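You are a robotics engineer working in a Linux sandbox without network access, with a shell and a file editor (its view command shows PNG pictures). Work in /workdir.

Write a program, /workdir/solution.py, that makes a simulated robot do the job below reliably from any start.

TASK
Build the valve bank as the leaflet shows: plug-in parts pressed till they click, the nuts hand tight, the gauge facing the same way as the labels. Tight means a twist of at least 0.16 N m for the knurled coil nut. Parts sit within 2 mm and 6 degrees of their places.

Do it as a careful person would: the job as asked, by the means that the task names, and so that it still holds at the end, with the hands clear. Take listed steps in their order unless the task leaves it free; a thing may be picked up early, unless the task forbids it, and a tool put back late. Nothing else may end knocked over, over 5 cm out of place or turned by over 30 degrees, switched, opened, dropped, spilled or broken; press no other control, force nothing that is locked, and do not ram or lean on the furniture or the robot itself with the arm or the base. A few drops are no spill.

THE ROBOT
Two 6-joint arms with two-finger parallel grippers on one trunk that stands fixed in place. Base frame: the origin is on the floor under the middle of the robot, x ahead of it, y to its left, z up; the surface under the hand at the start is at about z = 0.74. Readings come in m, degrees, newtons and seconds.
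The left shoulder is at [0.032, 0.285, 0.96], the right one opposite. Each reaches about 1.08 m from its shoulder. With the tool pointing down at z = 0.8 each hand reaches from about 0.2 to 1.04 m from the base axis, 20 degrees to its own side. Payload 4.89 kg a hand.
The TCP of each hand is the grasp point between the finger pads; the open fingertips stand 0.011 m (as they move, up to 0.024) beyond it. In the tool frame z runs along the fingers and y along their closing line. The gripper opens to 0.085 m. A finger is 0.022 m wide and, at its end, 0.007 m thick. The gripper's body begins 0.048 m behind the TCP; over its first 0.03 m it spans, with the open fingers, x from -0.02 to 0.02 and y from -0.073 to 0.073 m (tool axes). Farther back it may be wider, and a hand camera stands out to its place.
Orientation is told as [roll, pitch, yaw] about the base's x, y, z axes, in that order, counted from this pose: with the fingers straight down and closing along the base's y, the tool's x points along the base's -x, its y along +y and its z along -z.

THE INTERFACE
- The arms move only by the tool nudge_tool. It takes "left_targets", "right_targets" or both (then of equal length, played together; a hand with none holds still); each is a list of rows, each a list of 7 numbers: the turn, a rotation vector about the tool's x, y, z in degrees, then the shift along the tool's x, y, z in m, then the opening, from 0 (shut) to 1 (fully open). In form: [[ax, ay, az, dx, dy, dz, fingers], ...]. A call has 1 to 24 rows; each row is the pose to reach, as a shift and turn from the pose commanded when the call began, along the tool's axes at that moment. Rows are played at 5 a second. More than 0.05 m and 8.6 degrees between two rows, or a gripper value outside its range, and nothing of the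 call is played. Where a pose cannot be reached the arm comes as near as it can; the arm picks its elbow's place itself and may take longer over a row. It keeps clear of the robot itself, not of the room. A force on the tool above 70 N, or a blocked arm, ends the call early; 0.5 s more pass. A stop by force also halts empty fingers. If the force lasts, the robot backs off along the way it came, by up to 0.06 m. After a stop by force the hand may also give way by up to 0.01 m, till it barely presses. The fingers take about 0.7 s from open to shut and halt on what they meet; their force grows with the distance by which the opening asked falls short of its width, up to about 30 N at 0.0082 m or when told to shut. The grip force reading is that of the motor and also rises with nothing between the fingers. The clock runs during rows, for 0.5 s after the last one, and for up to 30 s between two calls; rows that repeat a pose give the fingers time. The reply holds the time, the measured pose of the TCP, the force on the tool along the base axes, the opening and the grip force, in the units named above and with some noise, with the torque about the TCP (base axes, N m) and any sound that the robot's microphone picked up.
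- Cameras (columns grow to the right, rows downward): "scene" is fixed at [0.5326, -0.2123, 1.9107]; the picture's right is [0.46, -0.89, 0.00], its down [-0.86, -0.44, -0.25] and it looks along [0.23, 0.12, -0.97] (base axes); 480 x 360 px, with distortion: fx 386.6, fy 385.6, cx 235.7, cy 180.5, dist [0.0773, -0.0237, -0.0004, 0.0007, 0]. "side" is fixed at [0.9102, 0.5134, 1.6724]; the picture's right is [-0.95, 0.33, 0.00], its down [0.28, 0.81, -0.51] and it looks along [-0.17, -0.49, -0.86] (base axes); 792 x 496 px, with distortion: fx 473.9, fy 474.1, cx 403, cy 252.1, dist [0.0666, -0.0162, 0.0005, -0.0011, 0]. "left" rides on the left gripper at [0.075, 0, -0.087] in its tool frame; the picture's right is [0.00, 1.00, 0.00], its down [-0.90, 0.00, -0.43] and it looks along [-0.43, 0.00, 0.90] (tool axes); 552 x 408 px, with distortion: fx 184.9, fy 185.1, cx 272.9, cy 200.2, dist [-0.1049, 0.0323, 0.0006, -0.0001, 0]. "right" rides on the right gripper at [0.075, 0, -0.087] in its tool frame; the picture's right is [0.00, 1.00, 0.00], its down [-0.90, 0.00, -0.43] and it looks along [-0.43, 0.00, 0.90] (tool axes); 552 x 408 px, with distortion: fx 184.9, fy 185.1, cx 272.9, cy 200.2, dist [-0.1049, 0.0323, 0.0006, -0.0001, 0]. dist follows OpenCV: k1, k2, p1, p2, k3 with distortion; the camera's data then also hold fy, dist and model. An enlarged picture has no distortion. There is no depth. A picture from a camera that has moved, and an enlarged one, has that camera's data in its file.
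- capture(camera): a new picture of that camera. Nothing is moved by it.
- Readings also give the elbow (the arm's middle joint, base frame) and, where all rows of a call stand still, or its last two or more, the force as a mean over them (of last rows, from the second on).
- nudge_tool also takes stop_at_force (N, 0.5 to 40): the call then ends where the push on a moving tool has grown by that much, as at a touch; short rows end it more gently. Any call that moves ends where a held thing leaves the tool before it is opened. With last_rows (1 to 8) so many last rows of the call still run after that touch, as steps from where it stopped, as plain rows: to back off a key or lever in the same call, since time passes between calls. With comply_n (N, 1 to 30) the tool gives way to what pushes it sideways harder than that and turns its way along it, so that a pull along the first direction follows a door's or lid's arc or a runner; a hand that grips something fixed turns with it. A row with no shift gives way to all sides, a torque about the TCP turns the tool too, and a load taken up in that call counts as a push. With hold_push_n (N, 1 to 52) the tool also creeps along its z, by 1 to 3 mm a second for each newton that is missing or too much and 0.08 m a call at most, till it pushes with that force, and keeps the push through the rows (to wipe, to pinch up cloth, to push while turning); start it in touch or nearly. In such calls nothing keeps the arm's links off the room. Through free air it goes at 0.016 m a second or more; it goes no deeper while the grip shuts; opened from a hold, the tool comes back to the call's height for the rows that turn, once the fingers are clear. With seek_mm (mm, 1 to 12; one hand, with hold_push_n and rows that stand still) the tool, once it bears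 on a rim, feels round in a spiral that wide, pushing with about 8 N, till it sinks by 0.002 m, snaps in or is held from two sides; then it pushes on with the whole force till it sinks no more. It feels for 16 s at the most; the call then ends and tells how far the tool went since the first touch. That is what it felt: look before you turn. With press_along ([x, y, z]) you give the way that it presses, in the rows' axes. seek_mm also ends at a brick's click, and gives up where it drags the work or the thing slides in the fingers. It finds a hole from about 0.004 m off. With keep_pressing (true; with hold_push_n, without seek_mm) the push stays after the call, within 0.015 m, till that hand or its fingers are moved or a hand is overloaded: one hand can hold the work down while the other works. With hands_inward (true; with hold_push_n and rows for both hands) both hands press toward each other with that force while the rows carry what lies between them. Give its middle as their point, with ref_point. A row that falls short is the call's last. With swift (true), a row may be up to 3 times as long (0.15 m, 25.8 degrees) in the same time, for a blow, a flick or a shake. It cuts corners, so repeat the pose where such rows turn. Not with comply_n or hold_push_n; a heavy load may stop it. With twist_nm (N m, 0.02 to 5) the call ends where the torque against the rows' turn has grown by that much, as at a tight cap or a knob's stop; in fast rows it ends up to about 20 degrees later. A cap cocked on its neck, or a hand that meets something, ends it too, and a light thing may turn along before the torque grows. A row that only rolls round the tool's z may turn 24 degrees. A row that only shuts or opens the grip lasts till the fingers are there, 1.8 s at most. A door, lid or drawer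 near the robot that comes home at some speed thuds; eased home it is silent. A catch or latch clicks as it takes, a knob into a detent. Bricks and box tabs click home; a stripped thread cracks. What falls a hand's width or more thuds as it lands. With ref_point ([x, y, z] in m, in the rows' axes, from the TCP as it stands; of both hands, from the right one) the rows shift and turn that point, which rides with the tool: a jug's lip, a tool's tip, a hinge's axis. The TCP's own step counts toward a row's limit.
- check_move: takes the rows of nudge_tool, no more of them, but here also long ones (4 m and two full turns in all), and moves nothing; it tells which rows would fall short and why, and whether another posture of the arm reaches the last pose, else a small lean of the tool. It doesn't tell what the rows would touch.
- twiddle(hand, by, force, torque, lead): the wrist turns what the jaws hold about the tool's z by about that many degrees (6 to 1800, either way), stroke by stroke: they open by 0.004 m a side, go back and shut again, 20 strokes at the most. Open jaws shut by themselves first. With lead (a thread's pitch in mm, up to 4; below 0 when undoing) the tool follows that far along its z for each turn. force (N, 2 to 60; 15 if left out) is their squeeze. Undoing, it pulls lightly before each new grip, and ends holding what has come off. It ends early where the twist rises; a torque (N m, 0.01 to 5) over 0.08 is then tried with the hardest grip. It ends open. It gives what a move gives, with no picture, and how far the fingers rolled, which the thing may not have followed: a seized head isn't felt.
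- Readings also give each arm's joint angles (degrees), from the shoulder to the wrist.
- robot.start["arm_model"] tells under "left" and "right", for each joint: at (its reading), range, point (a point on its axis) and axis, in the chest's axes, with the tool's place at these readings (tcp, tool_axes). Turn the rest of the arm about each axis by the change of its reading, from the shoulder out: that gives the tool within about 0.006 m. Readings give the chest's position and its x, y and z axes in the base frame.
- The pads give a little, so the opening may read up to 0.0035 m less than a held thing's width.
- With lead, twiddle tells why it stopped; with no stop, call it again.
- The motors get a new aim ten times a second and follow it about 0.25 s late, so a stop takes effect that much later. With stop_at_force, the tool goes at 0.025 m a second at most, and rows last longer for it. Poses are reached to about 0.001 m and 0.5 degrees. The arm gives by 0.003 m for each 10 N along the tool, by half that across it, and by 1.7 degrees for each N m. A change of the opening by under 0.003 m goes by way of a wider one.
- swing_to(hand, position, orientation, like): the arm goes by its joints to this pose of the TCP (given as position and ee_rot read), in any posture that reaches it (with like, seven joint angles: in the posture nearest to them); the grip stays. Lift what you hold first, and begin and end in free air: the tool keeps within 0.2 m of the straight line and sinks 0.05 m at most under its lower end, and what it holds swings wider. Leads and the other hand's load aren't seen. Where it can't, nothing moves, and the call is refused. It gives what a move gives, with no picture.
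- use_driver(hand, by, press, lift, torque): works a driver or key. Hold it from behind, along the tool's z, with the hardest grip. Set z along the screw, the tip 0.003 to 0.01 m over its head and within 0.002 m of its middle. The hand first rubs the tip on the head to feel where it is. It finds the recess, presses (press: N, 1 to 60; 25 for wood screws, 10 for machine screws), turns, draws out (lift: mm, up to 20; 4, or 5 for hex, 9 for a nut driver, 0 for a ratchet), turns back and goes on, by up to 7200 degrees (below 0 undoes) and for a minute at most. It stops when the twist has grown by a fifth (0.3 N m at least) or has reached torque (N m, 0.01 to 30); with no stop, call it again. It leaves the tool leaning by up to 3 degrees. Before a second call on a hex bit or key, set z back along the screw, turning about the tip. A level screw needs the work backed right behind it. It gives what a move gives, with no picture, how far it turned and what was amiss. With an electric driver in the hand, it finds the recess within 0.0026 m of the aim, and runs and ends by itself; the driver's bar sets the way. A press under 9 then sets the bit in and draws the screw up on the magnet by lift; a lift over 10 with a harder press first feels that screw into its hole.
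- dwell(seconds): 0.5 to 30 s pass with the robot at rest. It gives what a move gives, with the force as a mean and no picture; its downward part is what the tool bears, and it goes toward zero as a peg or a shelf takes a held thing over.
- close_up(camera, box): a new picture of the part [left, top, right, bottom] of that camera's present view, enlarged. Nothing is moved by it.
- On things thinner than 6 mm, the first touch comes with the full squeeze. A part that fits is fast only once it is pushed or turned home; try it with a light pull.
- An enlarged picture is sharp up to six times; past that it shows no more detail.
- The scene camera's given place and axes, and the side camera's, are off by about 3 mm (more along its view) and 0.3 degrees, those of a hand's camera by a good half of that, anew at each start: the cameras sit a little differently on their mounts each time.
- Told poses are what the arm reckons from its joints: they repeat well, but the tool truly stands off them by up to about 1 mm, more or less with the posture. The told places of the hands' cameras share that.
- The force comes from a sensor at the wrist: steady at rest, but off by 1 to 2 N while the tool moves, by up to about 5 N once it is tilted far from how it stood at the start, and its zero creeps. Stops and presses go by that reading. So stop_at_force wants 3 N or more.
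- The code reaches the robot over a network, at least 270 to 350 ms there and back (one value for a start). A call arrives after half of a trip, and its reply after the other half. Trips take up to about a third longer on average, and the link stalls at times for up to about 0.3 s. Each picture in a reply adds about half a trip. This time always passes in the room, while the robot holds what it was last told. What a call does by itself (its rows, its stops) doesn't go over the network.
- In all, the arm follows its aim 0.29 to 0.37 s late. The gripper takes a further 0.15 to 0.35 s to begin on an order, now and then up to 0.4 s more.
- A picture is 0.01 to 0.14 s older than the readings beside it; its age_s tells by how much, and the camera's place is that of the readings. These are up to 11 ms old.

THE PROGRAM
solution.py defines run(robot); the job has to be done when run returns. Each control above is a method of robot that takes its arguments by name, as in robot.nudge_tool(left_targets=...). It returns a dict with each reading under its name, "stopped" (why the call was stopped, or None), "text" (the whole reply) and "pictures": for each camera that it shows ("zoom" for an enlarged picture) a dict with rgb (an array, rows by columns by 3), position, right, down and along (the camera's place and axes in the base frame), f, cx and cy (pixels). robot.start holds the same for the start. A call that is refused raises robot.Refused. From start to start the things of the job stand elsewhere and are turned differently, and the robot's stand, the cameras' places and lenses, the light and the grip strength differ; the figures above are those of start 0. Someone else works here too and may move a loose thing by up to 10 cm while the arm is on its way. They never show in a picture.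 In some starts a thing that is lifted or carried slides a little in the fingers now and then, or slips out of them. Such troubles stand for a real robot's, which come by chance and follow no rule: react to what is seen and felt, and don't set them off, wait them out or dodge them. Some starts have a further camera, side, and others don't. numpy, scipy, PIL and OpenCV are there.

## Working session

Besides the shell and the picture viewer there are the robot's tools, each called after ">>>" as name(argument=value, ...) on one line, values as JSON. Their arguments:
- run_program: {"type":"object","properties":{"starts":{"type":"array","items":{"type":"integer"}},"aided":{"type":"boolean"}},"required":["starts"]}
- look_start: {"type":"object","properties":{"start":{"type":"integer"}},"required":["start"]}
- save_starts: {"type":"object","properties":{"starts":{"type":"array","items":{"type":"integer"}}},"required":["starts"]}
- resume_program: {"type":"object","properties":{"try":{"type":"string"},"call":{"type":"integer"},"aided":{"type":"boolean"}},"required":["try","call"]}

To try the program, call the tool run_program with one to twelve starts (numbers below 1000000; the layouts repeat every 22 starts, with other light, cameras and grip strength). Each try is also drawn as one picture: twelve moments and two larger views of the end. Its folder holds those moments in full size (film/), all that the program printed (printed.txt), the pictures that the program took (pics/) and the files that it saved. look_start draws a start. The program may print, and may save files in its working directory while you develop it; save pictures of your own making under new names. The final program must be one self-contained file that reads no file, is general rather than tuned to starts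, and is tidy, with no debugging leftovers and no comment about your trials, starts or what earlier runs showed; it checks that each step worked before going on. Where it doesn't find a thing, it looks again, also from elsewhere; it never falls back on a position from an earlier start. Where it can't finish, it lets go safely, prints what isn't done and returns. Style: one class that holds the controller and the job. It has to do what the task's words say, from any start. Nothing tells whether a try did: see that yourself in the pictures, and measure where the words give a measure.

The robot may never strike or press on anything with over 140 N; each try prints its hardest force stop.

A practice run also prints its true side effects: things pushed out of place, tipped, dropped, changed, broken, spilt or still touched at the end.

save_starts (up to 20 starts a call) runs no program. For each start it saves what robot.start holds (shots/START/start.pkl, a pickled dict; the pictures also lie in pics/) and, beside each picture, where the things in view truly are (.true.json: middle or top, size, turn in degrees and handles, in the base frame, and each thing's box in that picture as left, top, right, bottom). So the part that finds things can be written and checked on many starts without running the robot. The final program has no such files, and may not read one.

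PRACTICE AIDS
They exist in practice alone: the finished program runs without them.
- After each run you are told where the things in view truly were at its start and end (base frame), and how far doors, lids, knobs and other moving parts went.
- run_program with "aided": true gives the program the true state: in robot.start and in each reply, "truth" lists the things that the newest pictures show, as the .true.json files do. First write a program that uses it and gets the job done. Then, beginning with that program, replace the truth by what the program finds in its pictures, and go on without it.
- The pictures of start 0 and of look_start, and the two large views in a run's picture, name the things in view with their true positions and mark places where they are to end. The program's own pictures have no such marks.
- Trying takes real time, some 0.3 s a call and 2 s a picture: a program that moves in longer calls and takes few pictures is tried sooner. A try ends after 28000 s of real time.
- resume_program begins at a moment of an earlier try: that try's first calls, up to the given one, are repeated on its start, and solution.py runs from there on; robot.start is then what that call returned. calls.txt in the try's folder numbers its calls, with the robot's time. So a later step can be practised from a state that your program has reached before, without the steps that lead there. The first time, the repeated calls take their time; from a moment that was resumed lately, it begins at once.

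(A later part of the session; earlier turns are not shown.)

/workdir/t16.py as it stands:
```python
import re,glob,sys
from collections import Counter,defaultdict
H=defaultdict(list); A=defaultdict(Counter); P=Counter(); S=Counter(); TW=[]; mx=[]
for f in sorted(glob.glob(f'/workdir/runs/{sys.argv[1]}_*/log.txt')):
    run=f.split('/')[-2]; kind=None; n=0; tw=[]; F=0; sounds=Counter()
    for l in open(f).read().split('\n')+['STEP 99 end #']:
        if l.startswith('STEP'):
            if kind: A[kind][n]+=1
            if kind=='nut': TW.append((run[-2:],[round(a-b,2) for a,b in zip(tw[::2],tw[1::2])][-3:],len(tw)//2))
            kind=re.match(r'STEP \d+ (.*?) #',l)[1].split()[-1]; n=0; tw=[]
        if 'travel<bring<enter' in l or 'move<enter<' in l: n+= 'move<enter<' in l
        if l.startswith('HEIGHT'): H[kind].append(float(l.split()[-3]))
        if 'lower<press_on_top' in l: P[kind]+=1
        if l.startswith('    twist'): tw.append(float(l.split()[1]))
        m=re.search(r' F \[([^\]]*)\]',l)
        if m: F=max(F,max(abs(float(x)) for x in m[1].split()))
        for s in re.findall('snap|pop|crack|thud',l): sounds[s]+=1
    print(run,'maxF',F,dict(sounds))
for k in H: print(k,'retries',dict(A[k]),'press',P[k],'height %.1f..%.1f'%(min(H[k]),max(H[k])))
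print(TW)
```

>>> run_program(starts=[78,100,101,102,103,104,105,106,107,108,109,110])

```text
start 78: the program ran to its end; ended at 1504 s after 673 calls; force stops 0; side effects: none; picture: runs/029_start78/film.png
truly, at the start (base frame, m): valve gasket middle [0.711, -0.101, 0.758], turned -92.0 degrees; valve gasket middle [0.709, -0.157, 0.758], turned -92.0 degrees; valve gasket middle [0.707, -0.213, 0.758], turned -92.0 degrees; valve gasket middle [0.706, -0.269, 0.758], turned -92.0 degrees; solenoid coil middle [0.647, 0.291, 0.755], turned -109.0 degrees; solenoid coil middle [0.953, -0.106, 0.755], turned 69.0 degrees; solenoid coil middle [0.67, 0.01, 0.755], turned -5.0 degrees; plug-in valve middle [0.989, 0.029, 0.773], turned 79.0 degrees; plug-in valve middle [0.767, 0.328, 0.773], turned 141.0 degrees; plug-in valve middle [1.055, 0.179, 0.773], turned -78.0 degrees; knurled coil nut middle [0.746, -0.04, 0.746], turned -83.0 degrees; knurled coil nut middle [0.63, -0.266, 0.746], turned 143.0 degrees; knurled coil nut middle [0.701, 0.097, 0.746], turned 164.0 degrees; blanking block middle [0.66, -0.539, 0.748], turned -1.0 degrees; manifold gauge middle [0.775, -0.64, 0.751], turned 77.0 degrees; supply coupling middle [0.743, -0.332, 0.758], turned -150.0 degrees
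truly, at the end (base frame, m): valve gasket middle [0.849, -0.257, 0.77], turned -90.0 degrees; valve gasket middle [0.85, -0.199, 0.77], turned -90.0 degrees; valve gasket middle [0.85, -0.141, 0.769], turned -90.0 degrees; valve gasket middle [0.85, -0.083, 0.769], turned -90.0 degrees; solenoid coil middle [0.849, -0.141, 0.812], turned -95.0 degrees; solenoid coil middle [0.85, -0.199, 0.812], turned 56.0 degrees; solenoid coil middle [0.85, -0.083, 0.812], turned -52.0 degrees; plug-in valve middle [0.85, -0.083, 0.804], turned 90.0 degrees; plug-in valve middle [0.85, -0.141, 0.804], turned 90.0 degrees; plug-in valve middle [0.85, -0.199, 0.804], turned -90.0 degrees; knurled coil nut middle [0.85, -0.141, 0.833], turned -144.0 degrees; knurled coil nut middle [0.85, -0.199, 0.833], turned 79.0 degrees; knurled coil nut middle [0.85, -0.083, 0.833], turned 133.0 degrees; blanking block middle [0.849, -0.257, 0.779], turned 90.0 degrees; manifold gauge middle [0.871, -0.024, 0.789], turned -90.0 degrees; supply coupling middle [0.826, -0.024, 0.775], turned -151.0 degrees
The valve bank is built.

start 100: the program ran to its end; ended at 1449 s after 674 calls; force stops 0; side effects: none; picture: runs/029_start100/film.png
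truly, at the start (base frame, m): valve gasket middle [0.711, -0.101, 0.758], turned -92.0 degrees; valve gasket middle [0.709, -0.157, 0.758], turned -92.0 degrees; valve gasket middle [0.707, -0.213, 0.758], turned -92.0 degrees; valve gasket middle [0.706, -0.269, 0.758], turned -92.0 degrees; solenoid coil middle [0.647, 0.291, 0.755], turned -109.0 degrees; solenoid coil middle [0.953, -0.106, 0.755], turned 69.0 degrees; solenoid coil middle [0.67, 0.01, 0.755], turned -5.0 degrees; plug-in valve middle [0.989, 0.029, 0.773], turned 79.0 degrees; plug-in valve middle [0.767, 0.328, 0.773], turned 141.0 degrees; plug-in valve middle [1.055, 0.179, 0.773], turned -78.0 degrees; knurled coil nut middle [0.746, -0.04, 0.746], turned -83.0 degrees; knurled coil nut middle [0.63, -0.266, 0.746], turned 143.0 degrees; knurled coil nut middle [0.701, 0.097, 0.746], turned 164.0 degrees; blanking block middle [0.66, -0.539, 0.748], turned -1.0 degrees; manifold gauge middle [0.775, -0.64, 0.751], turned 77.0 degrees; supply coupling middle [0.743, -0.332, 0.758], turned -150.0 degrees
truly, at the end (base frame, m): valve gasket middle [0.85, -0.257, 0.77], turned -90.0 degrees; valve gasket middle [0.85, -0.199, 0.769], turned -91.0 degrees; valve gasket middle [0.85, -0.141, 0.769], turned -91.0 degrees; valve gasket middle [0.85, -0.083, 0.77], turned -91.0 degrees; solenoid coil middle [0.849, -0.141, 0.812], turned -93.0 degrees; solenoid coil middle [0.849, -0.199, 0.812], turned 55.0 degrees; solenoid coil middle [0.849, -0.083, 0.812], turned -53.0 degrees; plug-in valve middle [0.85, -0.083, 0.804], turned 89.0 degrees; plug-in valve middle [0.85, -0.141, 0.804], turned 89.0 degrees; plug-in valve middle [0.849, -0.199, 0.804], turned -91.0 degrees; knurled coil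 nut middle [0.85, -0.141, 0.833], turned -154.0 degrees; knurled coil nut middle [0.849, -0.199, 0.833], turned 71.0 degrees; knurled coil nut middle [0.85, -0.083, 0.833], turned 123.0 degrees; blanking block middle [0.849, -0.257, 0.779], turned 90.0 degrees; manifold gauge middle [0.871, -0.024, 0.789], turned -91.0 degrees; supply coupling middle [0.826, -0.024, 0.776], turned -151.0 degrees
Step 6, blue valve: the blue valve has slipped out of the fingers
The valve bank is built.

start 101: the program ran to its end; ended at 1508 s after 697 calls; force stops 0; side effects: none; picture: runs/029_start101/film.png
truly, at the start (base frame, m): valve gasket middle [0.721, -0.093, 0.758], turned -96.0 degrees; valve gasket middle [0.715, -0.148, 0.758], turned -96.0 degrees; valve gasket middle [0.709, -0.204, 0.758], turned -96.0 degrees; valve gasket middle [0.703, -0.26, 0.758], turned -96.0 degrees; solenoid coil middle [0.928, 0.282, 0.755], turned 99.0 degrees; solenoid coil middle [0.871, 0.089, 0.755], turned 27.0 degrees; solenoid coil middle [0.719, 0.26, 0.755], turned 12.0 degrees; plug-in valve middle [0.858, 0.191, 0.773], turned -58.0 degrees; plug-in valve middle [0.641, -0.009, 0.773], turned 177.0 degrees; plug-in valve middle [0.774, 0.103, 0.773], turned -164.0 degrees; knurled coil nut middle [0.698, 0.073, 0.746], turned 129.0 degrees; knurled coil nut middle [0.779, 0.187, 0.746], turned 178.0 degrees; knurled coil nut middle [0.615, -0.212, 0.746], turned -100.0 degrees; blanking block middle [0.747, -0.359, 0.748], turned 145.0 degrees; manifold gauge middle [0.712, -0.481, 0.751], turned 2.0 degrees; supply coupling middle [0.688, -0.617, 0.758], turned -72.0 degrees
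truly, at the end (base frame, m): valve gasket middle [0.849, -0.257, 0.77], turned -90.0 degrees; valve gasket middle [0.848, -0.199, 0.77], turned -90.0 degrees; valve gasket middle [0.848, -0.142, 0.769], turned -90.0 degrees; valve gasket middle [0.849, -0.084, 0.769], turned -90.0 degrees; solenoid coil middle [0.849, -0.083, 0.812], turned 70.0 degrees; solenoid coil middle [0.849, -0.199, 0.812], turned 68.0 degrees; solenoid coil middle [0.849, -0.141, 0.812], turned -2.0 degrees; plug-in valve middle [0.849, -0.083, 0.804], turned -90.0 degrees; plug-in valve middle [0.849, -0.141, 0.804], turned 90.0 degrees; plug-in valve middle [0.849, -0.199, 0.804], turned 90.0 degrees; knurled coil nut middle [0.849, -0.083, 0.833], turned 94.0 degrees; knurled coil nut middle [0.849, -0.199, 0.833], turned 111.0 degrees; knurled coil nut middle [0.849, -0.141, 0.833], turned -166.0 degrees; blanking block middle [0.849, -0.257, 0.779], turned -90.0 degrees; manifold gauge middle [0.869, -0.024, 0.789], turned -90.0 degrees; supply coupling middle [0.825, -0.024, 0.775], turned -91.0 degrees
Step 11, coil: the coil has slipped out of the fingers
The valve bank is built.

start 102: the program ran to its end; ended at 1557 s after 707 calls; force stops 0; side effects: none; picture: runs/029_start102/film.png
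truly, at the start (base frame, m): valve gasket middle [0.681, -0.128, 0.758], turned -88.0 degrees; valve gasket middle [0.683, -0.184, 0.758], turned -88.0 degrees; valve gasket middle [0.685, -0.24, 0.758], turned -88.0 degrees; valve gasket middle [0.687, -0.296, 0.758], turned -88.0 degrees; solenoid coil middle [0.614, 0.253, 0.755], turned 126.0 degrees; solenoid coil middle [0.691, 0.086, 0.755], turned 119.0 degrees; solenoid coil middle [0.766, -0.24, 0.755], turned -135.0 degrees; plug-in valve middle [0.762, 0.082, 0.773], turned 171.0 degrees; plug-in valve middle [0.972, -0.178, 0.773], turned 51.0 degrees; plug-in valve middle [0.861, 0.274, 0.773], turned -115.0 degrees; knurled coil nut middle [1.032, 0.207, 0.746], turned -24.0 degrees; knurled coil nut middle [0.894, 0.129, 0.746], turned 62.0 degrees; knurled coil nut middle [0.64, 0.029, 0.746], turned 53.0 degrees; blanking block middle [0.645, -0.398, 0.748], turned 156.0 degrees; manifold gauge middle [0.947, -0.318, 0.751], turned 98.0 degrees; supply coupling middle [1.03, -0.359, 0.758], turned 175.0 degrees
truly, at the end (base frame, m): valve gasket middle [0.849, -0.258, 0.77], turned -90.0 degrees; valve gasket middle [0.849, -0.199, 0.77], turned -90.0 degrees; valve gasket middle [0.849, -0.083, 0.769], turned -90.0 degrees; valve gasket middle [0.85, -0.142, 0.769], turned -91.0 degrees; solenoid coil middle [0.849, -0.083, 0.812], turned 55.0 degrees; solenoid coil middle [0.85, -0.199, 0.812], turned 116.0 degrees; solenoid coil middle [0.849, -0.142, 0.812], turned -119.0 degrees; plug-in valve middle [0.85, -0.083, 0.804], turned 90.0 degrees; plug-in valve middle [0.85, -0.141, 0.804], turned 90.0 degrees; plug-in valve middle [0.85, -0.199, 0.804], turned -91.0 degrees; knurled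 coil nut middle [0.85, -0.199, 0.833], turned -43.0 degrees; knurled coil nut middle [0.85, -0.141, 0.833], turned 10.0 degrees; knurled coil nut middle [0.85, -0.083, 0.833], turned 19.0 degrees; blanking block middle [0.849, -0.257, 0.779], turned -90.0 degrees; manifold gauge middle [0.871, -0.024, 0.789], turned -90.0 degrees; supply coupling middle [0.826, -0.024, 0.776], turned 150.0 degrees
The valve bank is built.

start 103: the program ran to its end; ended at 1607 s after 755 calls; force stops 0; side effects: none; picture: runs/029_start103/film.png
truly, at the start (base frame, m): valve gasket middle [0.694, -0.205, 0.758], turned -97.0 degrees; valve gasket middle [0.687, -0.261, 0.758], turned -97.0 degrees; valve gasket middle [0.68, -0.316, 0.758], turned -97.0 degrees; valve gasket middle [0.674, -0.372, 0.758], turned -97.0 degrees; solenoid coil middle [0.698, -0.024, 0.755], turned 81.0 degrees; solenoid coil middle [0.724, -0.137, 0.755], turned -51.0 degrees; solenoid coil middle [0.981, -0.13, 0.755], turned 14.0 degrees; plug-in valve middle [0.852, 0.189, 0.773], turned -50.0 degrees; plug-in valve middle [0.979, -0.005, 0.773], turned 85.0 degrees; plug-in valve middle [0.657, 0.268, 0.773], turned -44.0 degrees; knurled coil nut middle [1.004, 0.274, 0.746], turned -130.0 degrees; knurled coil nut middle [0.758, -0.038, 0.746], turned 29.0 degrees; knurled coil nut middle [0.637, 0.034, 0.746], turned -117.0 degrees; blanking block middle [0.652, -0.484, 0.748], turned 0.0 degrees; manifold gauge middle [0.995, -0.353, 0.751], turned -102.0 degrees; supply coupling middle [0.774, -0.176, 0.758], turned 163.0 degrees
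truly, at the end (base frame, m): valve gasket middle [0.849, -0.257, 0.77], turned -91.0 degrees; valve gasket middle [0.85, -0.198, 0.769], turned -90.0 degrees; valve gasket middle [0.85, -0.141, 0.769], turned -90.0 degrees; valve gasket middle [0.85, -0.082, 0.769], turned -90.0 degrees; solenoid coil middle [0.85, -0.083, 0.812], turned 36.0 degrees; solenoid coil middle [0.849, -0.141, 0.812], turned -38.0 degrees; solenoid coil middle [0.85, -0.199, 0.812], turned -3.0 degrees; plug-in valve middle [0.85, -0.083, 0.804], turned -91.0 degrees; plug-in valve middle [0.85, -0.141, 0.804], turned 90.0 degrees; plug-in valve middle [0.85, -0.199, 0.804], turned -90.0 degrees; knurled coil nut middle [0.85, -0.199, 0.833], turned -148.0 degrees; knurled coil nut middle [0.85, -0.141, 0.833], turned -36.0 degrees; knurled coil nut middle [0.85, -0.083, 0.833], turned -150.0 degrees; blanking block middle [0.85, -0.257, 0.779], turned 90.0 degrees; manifold gauge middle [0.871, -0.024, 0.789], turned -91.0 degrees; supply coupling middle [0.826, -0.024, 0.775], turned -151.0 degrees
The valve bank is built.

start 104: the program ran to its end; ended at 1455 s after 670 calls; force stops 0; side effects: none; picture: runs/029_start104/film.png
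truly, at the start (base frame, m): valve gasket middle [0.672, -0.085, 0.758], turned -73.0 degrees; valve gasket middle [0.689, -0.138, 0.758], turned -73.0 degrees; valve gasket middle [0.706, -0.192, 0.758], turned -73.0 degrees; valve gasket middle [0.722, -0.245, 0.758], turned -73.0 degrees; solenoid coil middle [0.682, 0.071, 0.755], turned 90.0 degrees; solenoid coil middle [0.632, 0.161, 0.755], turned -91.0 degrees; solenoid coil middle [0.759, 0.123, 0.755], turned 90.0 degrees; plug-in valve middle [0.752, 0.238, 0.773], turned -123.0 degrees; plug-in valve middle [0.987, 0.158, 0.773], turned 82.0 degrees; plug-in valve middle [0.971, 0.038, 0.773], turned -23.0 degrees; knurled coil nut middle [0.769, -0.016, 0.746], turned -154.0 degrees; knurled coil nut middle [1.071, 0.12, 0.746], turned 15.0 degrees; knurled coil nut middle [0.636, 0.271, 0.746], turned 157.0 degrees; blanking block middle [1.08, -0.479, 0.748], turned -67.0 degrees; manifold gauge middle [0.971, -0.368, 0.751], turned -19.0 degrees; supply coupling middle [0.946, -0.177, 0.758], turned -135.0 degrees
truly, at the end (base frame, m): valve gasket middle [0.848, -0.142, 0.769], turned -91.0 degrees; valve gasket middle [0.849, -0.083, 0.77], turned -91.0 degrees; valve gasket middle [0.848, -0.199, 0.769], turned -90.0 degrees; valve gasket middle [0.848, -0.257, 0.77], turned -90.0 degrees; solenoid coil middle [0.848, -0.083, 0.812], turned 105.0 degrees; solenoid coil middle [0.848, -0.2, 0.812], turned -96.0 degrees; solenoid coil middle [0.848, -0.141, 0.812], turned 107.0 degrees; plug-in valve middle [0.849, -0.083, 0.804], turned -92.0 degrees; plug-in valve middle [0.849, -0.141, 0.804], turned 88.0 degrees; plug-in valve middle [0.848, -0.199, 0.804], turned -92.0 degrees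; knurled coil nut middle [0.849, -0.083, 0.833], turned 164.0 degrees; knurled coil nut middle [0.848, -0.199, 0.833], turned -13.0 degrees; knurled coil nut middle [0.849, -0.141, 0.833], turned 68.0 degrees; blanking block middle [0.848, -0.257, 0.779], turned -90.0 degrees; manifold gauge middle [0.87, -0.024, 0.789], turned -90.0 degrees; supply coupling middle [0.825, -0.024, 0.776], turned -150.0 degrees
The valve bank is built.

start 105: the program ran to its end; ended at 1575 s after 697 calls; force stops 0; side effects: none; picture: runs/029_start105/film.png
truly, at the start (base frame, m): valve gasket middle [0.652, -0.086, 0.758], turned -81.0 degrees; valve gasket middle [0.66, -0.142, 0.758], turned -81.0 degrees; valve gasket middle [0.669, -0.197, 0.758], turned -81.0 degrees; valve gasket middle [0.677, -0.252, 0.758], turned -81.0 degrees; solenoid coil middle [0.651, 0.15, 0.755], turned -144.0 degrees; solenoid coil middle [0.713, 0.212, 0.755], turned -45.0 degrees; solenoid coil middle [0.788, 0.335, 0.755], turned 126.0 degrees; plug-in valve middle [0.977, -0.175, 0.773], turned -15.0 degrees; plug-in valve middle [0.868, 0.235, 0.773], turned 46.0 degrees; plug-in valve middle [1.041, 0.196, 0.773], turned -32.0 degrees; knurled coil nut middle [0.797, 0.072, 0.746], turned 53.0 degrees; knurled coil nut middle [0.749, -0.01, 0.746], turned -166.0 degrees; knurled coil nut middle [0.674, -0.017, 0.746], turned -175.0 degrees; blanking block middle [0.661, -0.493, 0.748], turned 140.0 degrees; manifold gauge middle [0.996, -0.393, 0.751], turned 26.0 degrees; supply coupling middle [0.689, -0.436, 0.758], turned 9.0 degrees
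truly, at the end (base frame, m): valve gasket middle [0.85, -0.258, 0.77], turned -90.0 degrees; valve gasket middle [0.85, -0.141, 0.77], turned -90.0 degrees; valve gasket middle [0.85, -0.084, 0.769], turned -90.0 degrees; valve gasket middle [0.85, -0.199, 0.77], turned -90.0 degrees; solenoid coil middle [0.85, -0.083, 0.812], turned 157.0 degrees; solenoid coil middle [0.85, -0.141, 0.812], turned -30.0 degrees; solenoid coil middle [0.85, -0.2, 0.812], turned 66.0 degrees; plug-in valve middle [0.85, -0.083, 0.804], turned -90.0 degrees; plug-in valve middle [0.85, -0.141, 0.804], turned 90.0 degrees; plug-in valve middle [0.85, -0.199, 0.804], turned -91.0 degrees; knurled coil nut middle [0.85, -0.141, 0.833], turned -9.0 degrees; knurled coil nut middle [0.85, -0.083, 0.833], turned -165.0 degrees; knurled coil nut middle [0.85, -0.199, 0.833], turned 109.0 degrees; blanking block middle [0.85, -0.257, 0.779], turned -90.0 degrees; manifold gauge middle [0.871, -0.024, 0.789], turned -90.0 degrees; supply coupling middle [0.826, -0.024, 0.776], turned -31.0 degrees
The valve bank is built.

start 106: the program ran to its end; ended at 1643 s after 723 calls; force stops 0; side effects: none; picture: runs/029_start106/film.png
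truly, at the start (base frame, m): valve gasket middle [0.69, -0.136, 0.758], turned -90.0 degrees; valve gasket middle [0.69, -0.192, 0.758], turned -90.0 degrees; valve gasket middle [0.69, -0.248, 0.758], turned -90.0 degrees; valve gasket middle [0.69, -0.304, 0.758], turned -90.0 degrees; solenoid coil middle [0.69, 0.021, 0.755], turned -131.0 degrees; solenoid coil middle [0.746, 0.026, 0.755], turned -173.0 degrees; solenoid coil middle [0.806, 0.137, 0.755], turned 71.0 degrees; plug-in valve middle [0.684, 0.177, 0.773], turned -89.0 degrees; plug-in valve middle [1.036, 0.062, 0.773], turned 38.0 degrees; plug-in valve middle [0.883, 0.211, 0.773], turned 11.0 degrees; knurled coil nut middle [0.65, -0.05, 0.746], turned -157.0 degrees; knurled coil nut middle [0.714, -0.065, 0.746], turned 64.0 degrees; knurled coil nut middle [0.668, 0.103, 0.746], turned -107.0 degrees; blanking block middle [0.985, -0.299, 0.748], turned 95.0 degrees; manifold gauge middle [0.967, -0.196, 0.751], turned -27.0 degrees; supply coupling middle [0.662, -0.407, 0.758], turned -44.0 degrees
truly, at the end (base frame, m): valve gasket middle [0.85, -0.308, 0.77], turned -90.0 degrees; valve gasket middle [0.85, -0.25, 0.77], turned -90.0 degrees; valve gasket middle [0.85, -0.191, 0.769], turned -89.0 degrees; valve gasket middle [0.85, -0.134, 0.769], turned -90.0 degrees; solenoid coil middle [0.85, -0.191, 0.812], turned -116.0 degrees; solenoid coil middle [0.85, -0.133, 0.812], turned -161.0 degrees; solenoid coil middle [0.85, -0.249, 0.812], turned 70.0 degrees; plug-in valve middle [0.85, -0.133, 0.804], turned -90.0 degrees; plug-in valve middle [0.85, -0.191, 0.804], turned 90.0 degrees; plug-in valve middle [0.85, -0.249, 0.804], turned 89.0 degrees; knurled coil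 nut middle [0.85, -0.191, 0.833], turned 123.0 degrees; knurled coil nut middle [0.85, -0.249, 0.833], turned -12.0 degrees; knurled coil nut middle [0.85, -0.133, 0.833], turned -138.0 degrees; blanking block middle [0.85, -0.307, 0.779], turned 90.0 degrees; manifold gauge middle [0.871, -0.074, 0.789], turned -90.0 degrees; supply coupling middle [0.826, -0.074, 0.776], turned -30.0 degrees
The valve bank is built.

start 107: the program ran to its end; ended at 1530 s after 709 calls; force stops 0; side effects: none; picture: runs/029_start107/film.png
truly, at the start (base frame, m): valve gasket middle [0.722, -0.081, 0.758], turned -91.0 degrees; valve gasket middle [0.721, -0.137, 0.758], turned -91.0 degrees; valve gasket middle [0.721, -0.193, 0.758], turned -91.0 degrees; valve gasket middle [0.72, -0.249, 0.758], turned -91.0 degrees; solenoid coil middle [0.73, 0.147, 0.755], turned -94.0 degrees; solenoid coil middle [0.889, 0.313, 0.755], turned -124.0 degrees; solenoid coil middle [0.821, -0.18, 0.755], turned -98.0 degrees; plug-in valve middle [1.025, 0.279, 0.773], turned 142.0 degrees; plug-in valve middle [1.067, 0.125, 0.773], turned 85.0 degrees; plug-in valve middle [0.929, 0.065, 0.773], turned 42.0 degrees; knurled coil nut middle [0.789, 0.228, 0.746], turned 27.0 degrees; knurled coil nut middle [0.746, 0.079, 0.746], turned -116.0 degrees; knurled coil nut middle [0.707, 0.227, 0.746], turned 63.0 degrees; blanking block middle [0.777, -0.634, 0.748], turned 110.0 degrees; manifold gauge middle [1.029, -0.344, 0.751], turned 115.0 degrees; supply coupling middle [0.795, -0.341, 0.758], turned 41.0 degrees
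truly, at the end (base frame, m): valve gasket middle [0.899, -0.257, 0.77], turned -90.0 degrees; valve gasket middle [0.9, -0.199, 0.77], turned -91.0 degrees; valve gasket middle [0.9, -0.142, 0.769], turned -90.0 degrees; valve gasket middle [0.9, -0.083, 0.769], turned -91.0 degrees; solenoid coil middle [0.899, -0.083, 0.812], turned -157.0 degrees; solenoid coil middle [0.899, -0.199, 0.812], turned -99.0 degrees; solenoid coil middle [0.9, -0.141, 0.812], turned -82.0 degrees; plug-in valve middle [0.9, -0.083, 0.804], turned 89.0 degrees; plug-in valve middle [0.9, -0.141, 0.804], turned 89.0 degrees; plug-in valve middle [0.899, -0.199, 0.804], turned 89.0 degrees; knurled coil nut middle [0.899, -0.199, 0.833], turned -27.0 degrees; knurled coil nut middle [0.9, -0.083, 0.833], turned -112.0 degrees; knurled coil nut middle [0.9, -0.141, 0.833], turned 9.0 degrees; blanking block middle [0.899, -0.257, 0.779], turned -90.0 degrees; manifold gauge middle [0.921, -0.024, 0.789], turned -91.0 degrees; supply coupling middle [0.876, -0.024, 0.776], turned 30.0 degrees
Step 7, green valve: the green valve has slipped out of the fingers
The valve bank is built.

start 108: the program ran to its end; ended at 1466 s after 673 calls; force stops 0; side effects: none; picture: runs/029_start108/film.png
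truly, at the start (base frame, m): valve gasket middle [0.671, 0.011, 0.758], turned -89.0 degrees; valve gasket middle [0.673, -0.045, 0.758], turned -89.0 degrees; valve gasket middle [0.674, -0.101, 0.758], turned -89.0 degrees; valve gasket middle [0.675, -0.157, 0.758], turned -89.0 degrees; solenoid coil middle [0.7, 0.116, 0.755], turned -116.0 degrees; solenoid coil middle [0.749, -0.019, 0.755], turned -124.0 degrees; solenoid coil middle [0.822, 0.106, 0.755], turned 84.0 degrees; plug-in valve middle [0.876, 0.242, 0.773], turned 131.0 degrees; plug-in valve middle [0.984, 0.017, 0.773], turned -26.0 degrees; plug-in valve middle [0.643, 0.267, 0.773], turned 8.0 degrees; knurled coil nut middle [1.033, 0.241, 0.746], turned -130.0 degrees; knurled coil nut middle [0.61, 0.139, 0.746], turned -110.0 degrees; knurled coil nut middle [0.706, 0.209, 0.746], turned -55.0 degrees; blanking block middle [0.657, -0.318, 0.748], turned -53.0 degrees; manifold gauge middle [0.981, -0.252, 0.751], turned -124.0 degrees; supply coupling middle [0.963, -0.364, 0.758], turned 153.0 degrees
truly, at the end (base frame, m): valve gasket middle [0.849, -0.208, 0.77], turned -90.0 degrees; valve gasket middle [0.849, -0.15, 0.769], turned -90.0 degrees; valve gasket middle [0.849, -0.091, 0.769], turned -90.0 degrees; valve gasket middle [0.849, -0.034, 0.769], turned -90.0 degrees; solenoid coil middle [0.849, -0.033, 0.812], turned -164.0 degrees; solenoid coil middle [0.849, -0.091, 0.812], turned -105.0 degrees; solenoid coil middle [0.849, -0.149, 0.812], turned 85.0 degrees; plug-in valve middle [0.849, -0.033, 0.804], turned 90.0 degrees; plug-in valve middle [0.849, -0.091, 0.804], turned -90.0 degrees; plug-in valve middle [0.849, -0.149, 0.804], turned -91.0 degrees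; knurled coil nut middle [0.849, -0.149, 0.833], turned -146.0 degrees; knurled coil nut middle [0.849, -0.033, 0.833], turned -130.0 degrees; knurled coil nut middle [0.849, -0.091, 0.833], turned -130.0 degrees; blanking block middle [0.849, -0.207, 0.779], turned 89.0 degrees; manifold gauge middle [0.87, 0.026, 0.789], turned -90.0 degrees; supply coupling middle [0.826, 0.026, 0.775], turned 150.0 degrees
The valve bank is built.

start 109: the program ran to its end; ended at 1502 s after 735 calls; force stops 0; side effects: none; picture: runs/029_start109/film.png
truly, at the start (base frame, m): valve gasket middle [0.682, -0.108, 0.758], turned -94.0 degrees; valve gasket middle [0.678, -0.164, 0.758], turned -94.0 degrees; valve gasket middle [0.674, -0.22, 0.758], turned -94.0 degrees; valve gasket middle [0.67, -0.276, 0.758], turned -94.0 degrees; solenoid coil middle [0.842, 0.206, 0.755], turned -172.0 degrees; solenoid coil middle [0.634, 0.002, 0.755], turned 146.0 degrees; solenoid coil middle [0.939, 0.308, 0.755], turned 94.0 degrees; plug-in valve middle [0.961, 0.046, 0.773], turned -17.0 degrees; plug-in valve middle [0.626, 0.209, 0.773], turned -29.0 degrees; plug-in valve middle [0.988, -0.11, 0.773], turned 33.0 degrees; knurled coil nut middle [0.728, -0.002, 0.746], turned 143.0 degrees; knurled coil nut middle [0.687, 0.348, 0.746], turned -112.0 degrees; knurled coil nut middle [0.702, 0.131, 0.746], turned -22.0 degrees; blanking block middle [0.994, -0.497, 0.748], turned 26.0 degrees; manifold gauge middle [0.973, -0.233, 0.751], turned 171.0 degrees; supply coupling middle [0.676, -0.503, 0.758], turned -65.0 degrees
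truly, at the end (base frame, m): valve gasket middle [0.85, -0.257, 0.77], turned -90.0 degrees; valve gasket middle [0.85, -0.199, 0.77], turned -90.0 degrees; valve gasket middle [0.85, -0.141, 0.769], turned -90.0 degrees; valve gasket middle [0.85, -0.083, 0.769], turned -90.0 degrees; solenoid coil middle [0.85, -0.141, 0.812], turned 156.0 degrees; solenoid coil middle [0.85, -0.083, 0.812], turned 85.0 degrees; solenoid coil middle [0.85, -0.199, 0.812], turned 34.0 degrees; plug-in valve middle [0.85, -0.083, 0.804], turned -90.0 degrees; plug-in valve middle [0.85, -0.141, 0.804], turned -90.0 degrees; plug-in valve middle [0.85, -0.199, 0.804], turned 89.0 degrees; knurled coil nut middle [0.85, -0.083, 0.833], turned 134.0 degrees; knurled coil nut middle [0.85, -0.199, 0.833], turned 162.0 degrees; knurled coil nut middle [0.85, -0.141, 0.833], turned -106.0 degrees; blanking block middle [0.85, -0.257, 0.779], turned 90.0 degrees; manifold gauge middle [0.871, -0.024, 0.789], turned -90.0 degrees; supply coupling middle [0.826, -0.024, 0.775], turned -29.0 degrees
Step 11, coil: the coil isn't where it was
The valve bank is built.

start 110: the program ran to its end; ended at 1390 s after 644 calls; force stops 0; side effects: none; picture: runs/029_start110/film.png
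truly, at the start (base frame, m): valve gasket middle [0.719, -0.131, 0.758], turned -95.0 degrees; valve gasket middle [0.714, -0.186, 0.758], turned -95.0 degrees; valve gasket middle [0.709, -0.242, 0.758], turned -95.0 degrees; valve gasket middle [0.704, -0.298, 0.758], turned -95.0 degrees; solenoid coil middle [0.782, 0.269, 0.755], turned 180.0 degrees; solenoid coil middle [0.841, 0.357, 0.755], turned -130.0 degrees; solenoid coil middle [0.696, 0.315, 0.755], turned -6.0 degrees; plug-in valve middle [1.053, 0.109, 0.773], turned 73.0 degrees; plug-in valve middle [0.762, 0.157, 0.773], turned -112.0 degrees; plug-in valve middle [0.91, 0.114, 0.773], turned -29.0 degrees; knurled coil nut middle [0.693, 0.196, 0.746], turned 97.0 degrees; knurled coil nut middle [0.724, -0.013, 0.746], turned 51.0 degrees; knurled coil nut middle [0.632, 0.094, 0.746], turned 91.0 degrees; blanking block middle [0.952, -0.097, 0.748], turned 97.0 degrees; manifold gauge middle [0.707, -0.507, 0.751], turned -107.0 degrees; supply coupling middle [0.706, -0.367, 0.758], turned 118.0 degrees
truly, at the end (base frame, m): valve gasket middle [0.849, -0.257, 0.77], turned -90.0 degrees; valve gasket middle [0.849, -0.2, 0.77], turned -90.0 degrees; valve gasket middle [0.849, -0.142, 0.77], turned -90.0 degrees; valve gasket middle [0.849, -0.083, 0.77], turned -90.0 degrees; solenoid coil middle [0.849, -0.141, 0.812], turned 162.0 degrees; solenoid coil middle [0.849, -0.199, 0.812], turned 171.0 degrees; solenoid coil middle [0.848, -0.083, 0.812], turned -36.0 degrees; plug-in valve middle [0.849, -0.084, 0.804], turned 90.0 degrees; plug-in valve middle [0.849, -0.141, 0.804], turned -90.0 degrees; plug-in valve middle [0.849, -0.199, 0.804], turned -90.0 degrees; knurled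 coil nut middle [0.849, -0.141, 0.833], turned 16.0 degrees; knurled coil nut middle [0.849, -0.084, 0.833], turned 45.0 degrees; knurled coil nut middle [0.849, -0.199, 0.833], turned -3.0 degrees; blanking block middle [0.849, -0.257, 0.779], turned 90.0 degrees; manifold gauge middle [0.87, -0.024, 0.789], turned -90.0 degrees; supply coupling middle [0.825, -0.024, 0.776], turned -150.0 degrees
The valve bank is built.
```

View /workdir/runs/029_start107/film.png

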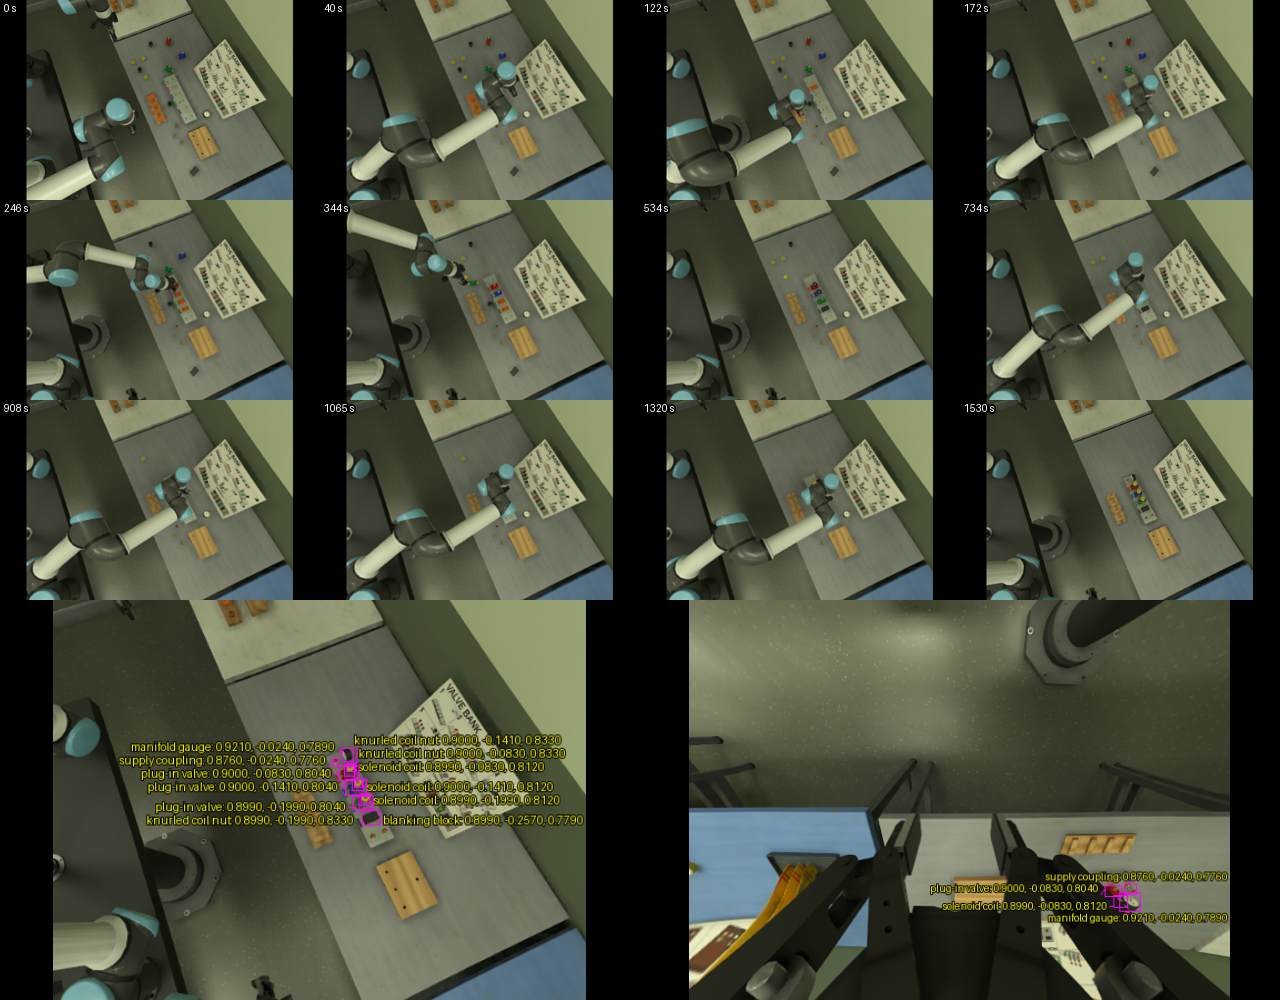

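```bash
cd /workdir; python3 t16.py 029 | fold -w 250; ls runs/029_start107/film; grep -h -m1 "fingers<stroke.*gap 2[56]" runs/029_*/log.txt | awk '{print $NF}' | tr '\n' ' '
```

```text
029_start100 maxF 14.7 {'snap': 8, 'thud': 1}
029_start101 maxF 15.0 {'snap': 8}
029_start102 maxF 15.1 {'snap': 8}
029_start103 maxF 16.2 {'snap': 8}
029_start104 maxF 16.8 {'snap': 8}
029_start105 maxF 15.4 {'snap': 8}
029_start106 maxF 14.4 {'snap': 8}
029_start107 maxF 16.4 {'snap': 8}
029_start108 maxF 14.9 {'snap': 8}
029_start109 maxF 16.4 {'snap': 8}
029_start110 maxF 17.0 {'snap': 8}
029_start78 maxF 15.4 {'snap': 8}
gasket retries {0: 46, 1: 2} press 0 height -0.7..0.4
valve retries {0: 32, 1: 4} press 0 height -0.9..0.2
block retries {0: 12} press 0 height -0.5..0.3
coil retries {0: 35, 1: 1} press 0 height -0.4..0.6
nut retries {0: 36} press 1 height -0.5..2.3
silencer retries {0: 22, 1: 2} press 0 height -0.1..0.4
coupling retries {0: 12} press 0 height -0.2..0.9
gauge retries {1: 2, 0: 10} press 0 height 0.0..0.5
[('00', [0.02, 0.34, 0.37], 13), ('00', [0.02, 0.4, 0.3], 13), ('00', [0.01, 0.4, 0.38], 13), ('01', [0.03, 0.18, 0.25], 13), ('01', [0.19, 0.18, 0.19], 17), ('01', [0.01, 0.26, 0.28], 13), ('02', [0.04, 0.2, 0.25], 13), ('02', [0.24, 0.19, 0.21], 17
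), ('02', [0.16, 0.2, 0.17], 17), ('03', [0.2, 0.2, 0.19], 17), ('03', [0.22, 0.17, 0.21], 17), ('03', [0.18, 0.16, 0.15], 17), ('04', [0.06, 0.52, 0.39], 13), ('04', [0.02, 0.44, 0.46], 13), ('04', [0.01, 0.35, 0.47], 13), ('05', [0.15, 0.13, 0.13],
 17), ('05', [0.2, 0.21, 0.17], 17), ('05', [0.19, 0.19, 0.15], 17), ('06', [0.16, 0.17, 0.18], 19), ('06', [0.16, 0.16, 0.1], 17), ('06', [0.15, 0.14, 0.13], 17), ('07', [0.0, 0.42, 0.38], 18), ('07', [0.02, 0.38, 0.38], 13), ('07', [0.01, 0.36, 0.3
8], 13), ('08', [0.19, 0.19, 0.18], 17), ('08', [0.02, 0.17, 0.25], 13), ('08', [0.01, 0.2, 0.29], 13), ('09', [0.03, 0.32, 0.32], 13), ('09', [0.03, 0.39, 0.29], 13), ('09', [0.02, 0.38, 0.35], 13), ('10', [0.01, 0.24, 0.27], 13), ('10', [0.02, 0.26
, 0.26], 13), ('10', [0.02, 0.36, 0.26], 13), ('78', [0.15, 0.17, 0.2], 17), ('78', [0.2, 0.17, 0.18], 17), ('78', [0.16, 0.16, 0.14], 17)]
00_0s.png
01_40s.png
02_122s.png
03_172s.png
04_246s.png
05_344s.png
06_534s.png
07_734s.png
08_908s.png
09_1065s.png
10_1320s.png
11_1530s.png
42.8 28.1 29.1 21.7 39.8 23.9 21.6 44.7 28.4 37.0 28.9 21.9 
```

```bash
cd /workdir; cat mk.sh; wc -l src/*; ./mk.sh; wc -l solution.py; python3 -c "import ast;ast.parse(open('solution.py').read())"; grep -n "HEIGHT nut" runs/029_*/log.txt | head -50
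```

```text
#!/bin/sh
# usage: mk.sh [extra files]  (no argument: the final program)
cat src/[a-g]_*.py "$@" > solution.py && python3 -m py_compile solution.py && rm -rf __pycache__
   199 src/a_geom.py
    54 src/b_shapes.py
    73 src/c_arm.py
   147 src/c_kinds.py
   111 src/d_view.py
   353 src/e_find.py
   368 src/f_plan.py
   698 src/g_job.py
  2003 total
2003 solution.py
runs/029_start100/log.txt:488:HEIGHT nut -0.1 due 0
runs/029_start100/log.txt:604:HEIGHT nut 0.2 due 0
runs/029_start100/log.txt:721:HEIGHT nut -0.1 due 0
runs/029_start101/log.txt:515:HEIGHT nut 0.1 due 0
runs/029_start101/log.txt:652:HEIGHT nut -0.0 due 0
runs/029_start101/log.txt:770:HEIGHT nut 0.6 due 0
runs/029_start102/log.txt:436:HEIGHT nut 0.1 due 0
runs/029_start102/log.txt:578:HEIGHT nut 0.1 due 0
runs/029_start102/log.txt:737:HEIGHT nut 2.3 due 0
runs/029_start102/log.txt:753:HEIGHT nut 0.1 due 0
runs/029_start103/log.txt:520:HEIGHT nut -0.1 due 0
runs/029_start103/log.txt:669:HEIGHT nut -0.0 due 0
runs/029_start103/log.txt:830:HEIGHT nut 0.1 due 0
runs/029_start104/log.txt:439:HEIGHT nut -0.1 due 0
runs/029_start104/log.txt:556:HEIGHT nut -0.0 due 0
runs/029_start104/log.txt:696:HEIGHT nut 0.1 due 0
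runs/029_start105/log.txt:482:HEIGHT nut -0.0 due 0
runs/029_start105/log.txt:622:HEIGHT nut -0.0 due 0
runs/029_start105/log.txt:761:HEIGHT nut -0.0 due 0
runs/029_start106/log.txt:528:HEIGHT nut -0.2 due 0
runs/029_start106/log.txt:669:HEIGHT nut 0.1 due 0
runs/029_start106/log.txt:808:HEIGHT nut 0.1 due 0
runs/029_start107/log.txt:555:HEIGHT nut -0.2 due 0
runs/029_start107/log.txt:669:HEIGHT nut -0.3 due 0
runs/029_start107/log.txt:787:HEIGHT nut 0.4 due 0
runs/029_start108/log.txt:470:HEIGHT nut 0.1 due 0
runs/029_start108/log.txt:594:HEIGHT nut 0.0 due 0
runs/029_start108/log.txt:715:HEIGHT nut 0.2 due 0
runs/029_start109/log.txt:518:HEIGHT nut 0.1 due 0
runs/029_start109/log.txt:635:HEIGHT nut -0.0 due 0
runs/029_start109/log.txt:756:HEIGHT nut 0.0 due 0
runs/029_start110/log.txt:466:HEIGHT nut -0.5 due 0
runs/029_start110/log.txt:582:HEIGHT nut -0.1 due 0
runs/029_start110/log.txt:697:HEIGHT nut 0.1 due 0
runs/029_start78/log.txt:479:HEIGHT nut 0.1 due 0
runs/029_start78/log.txt:618:HEIGHT nut 0.5 due 0
runs/029_start78/log.txt:756:HEIGHT nut 0.5 due 0
```

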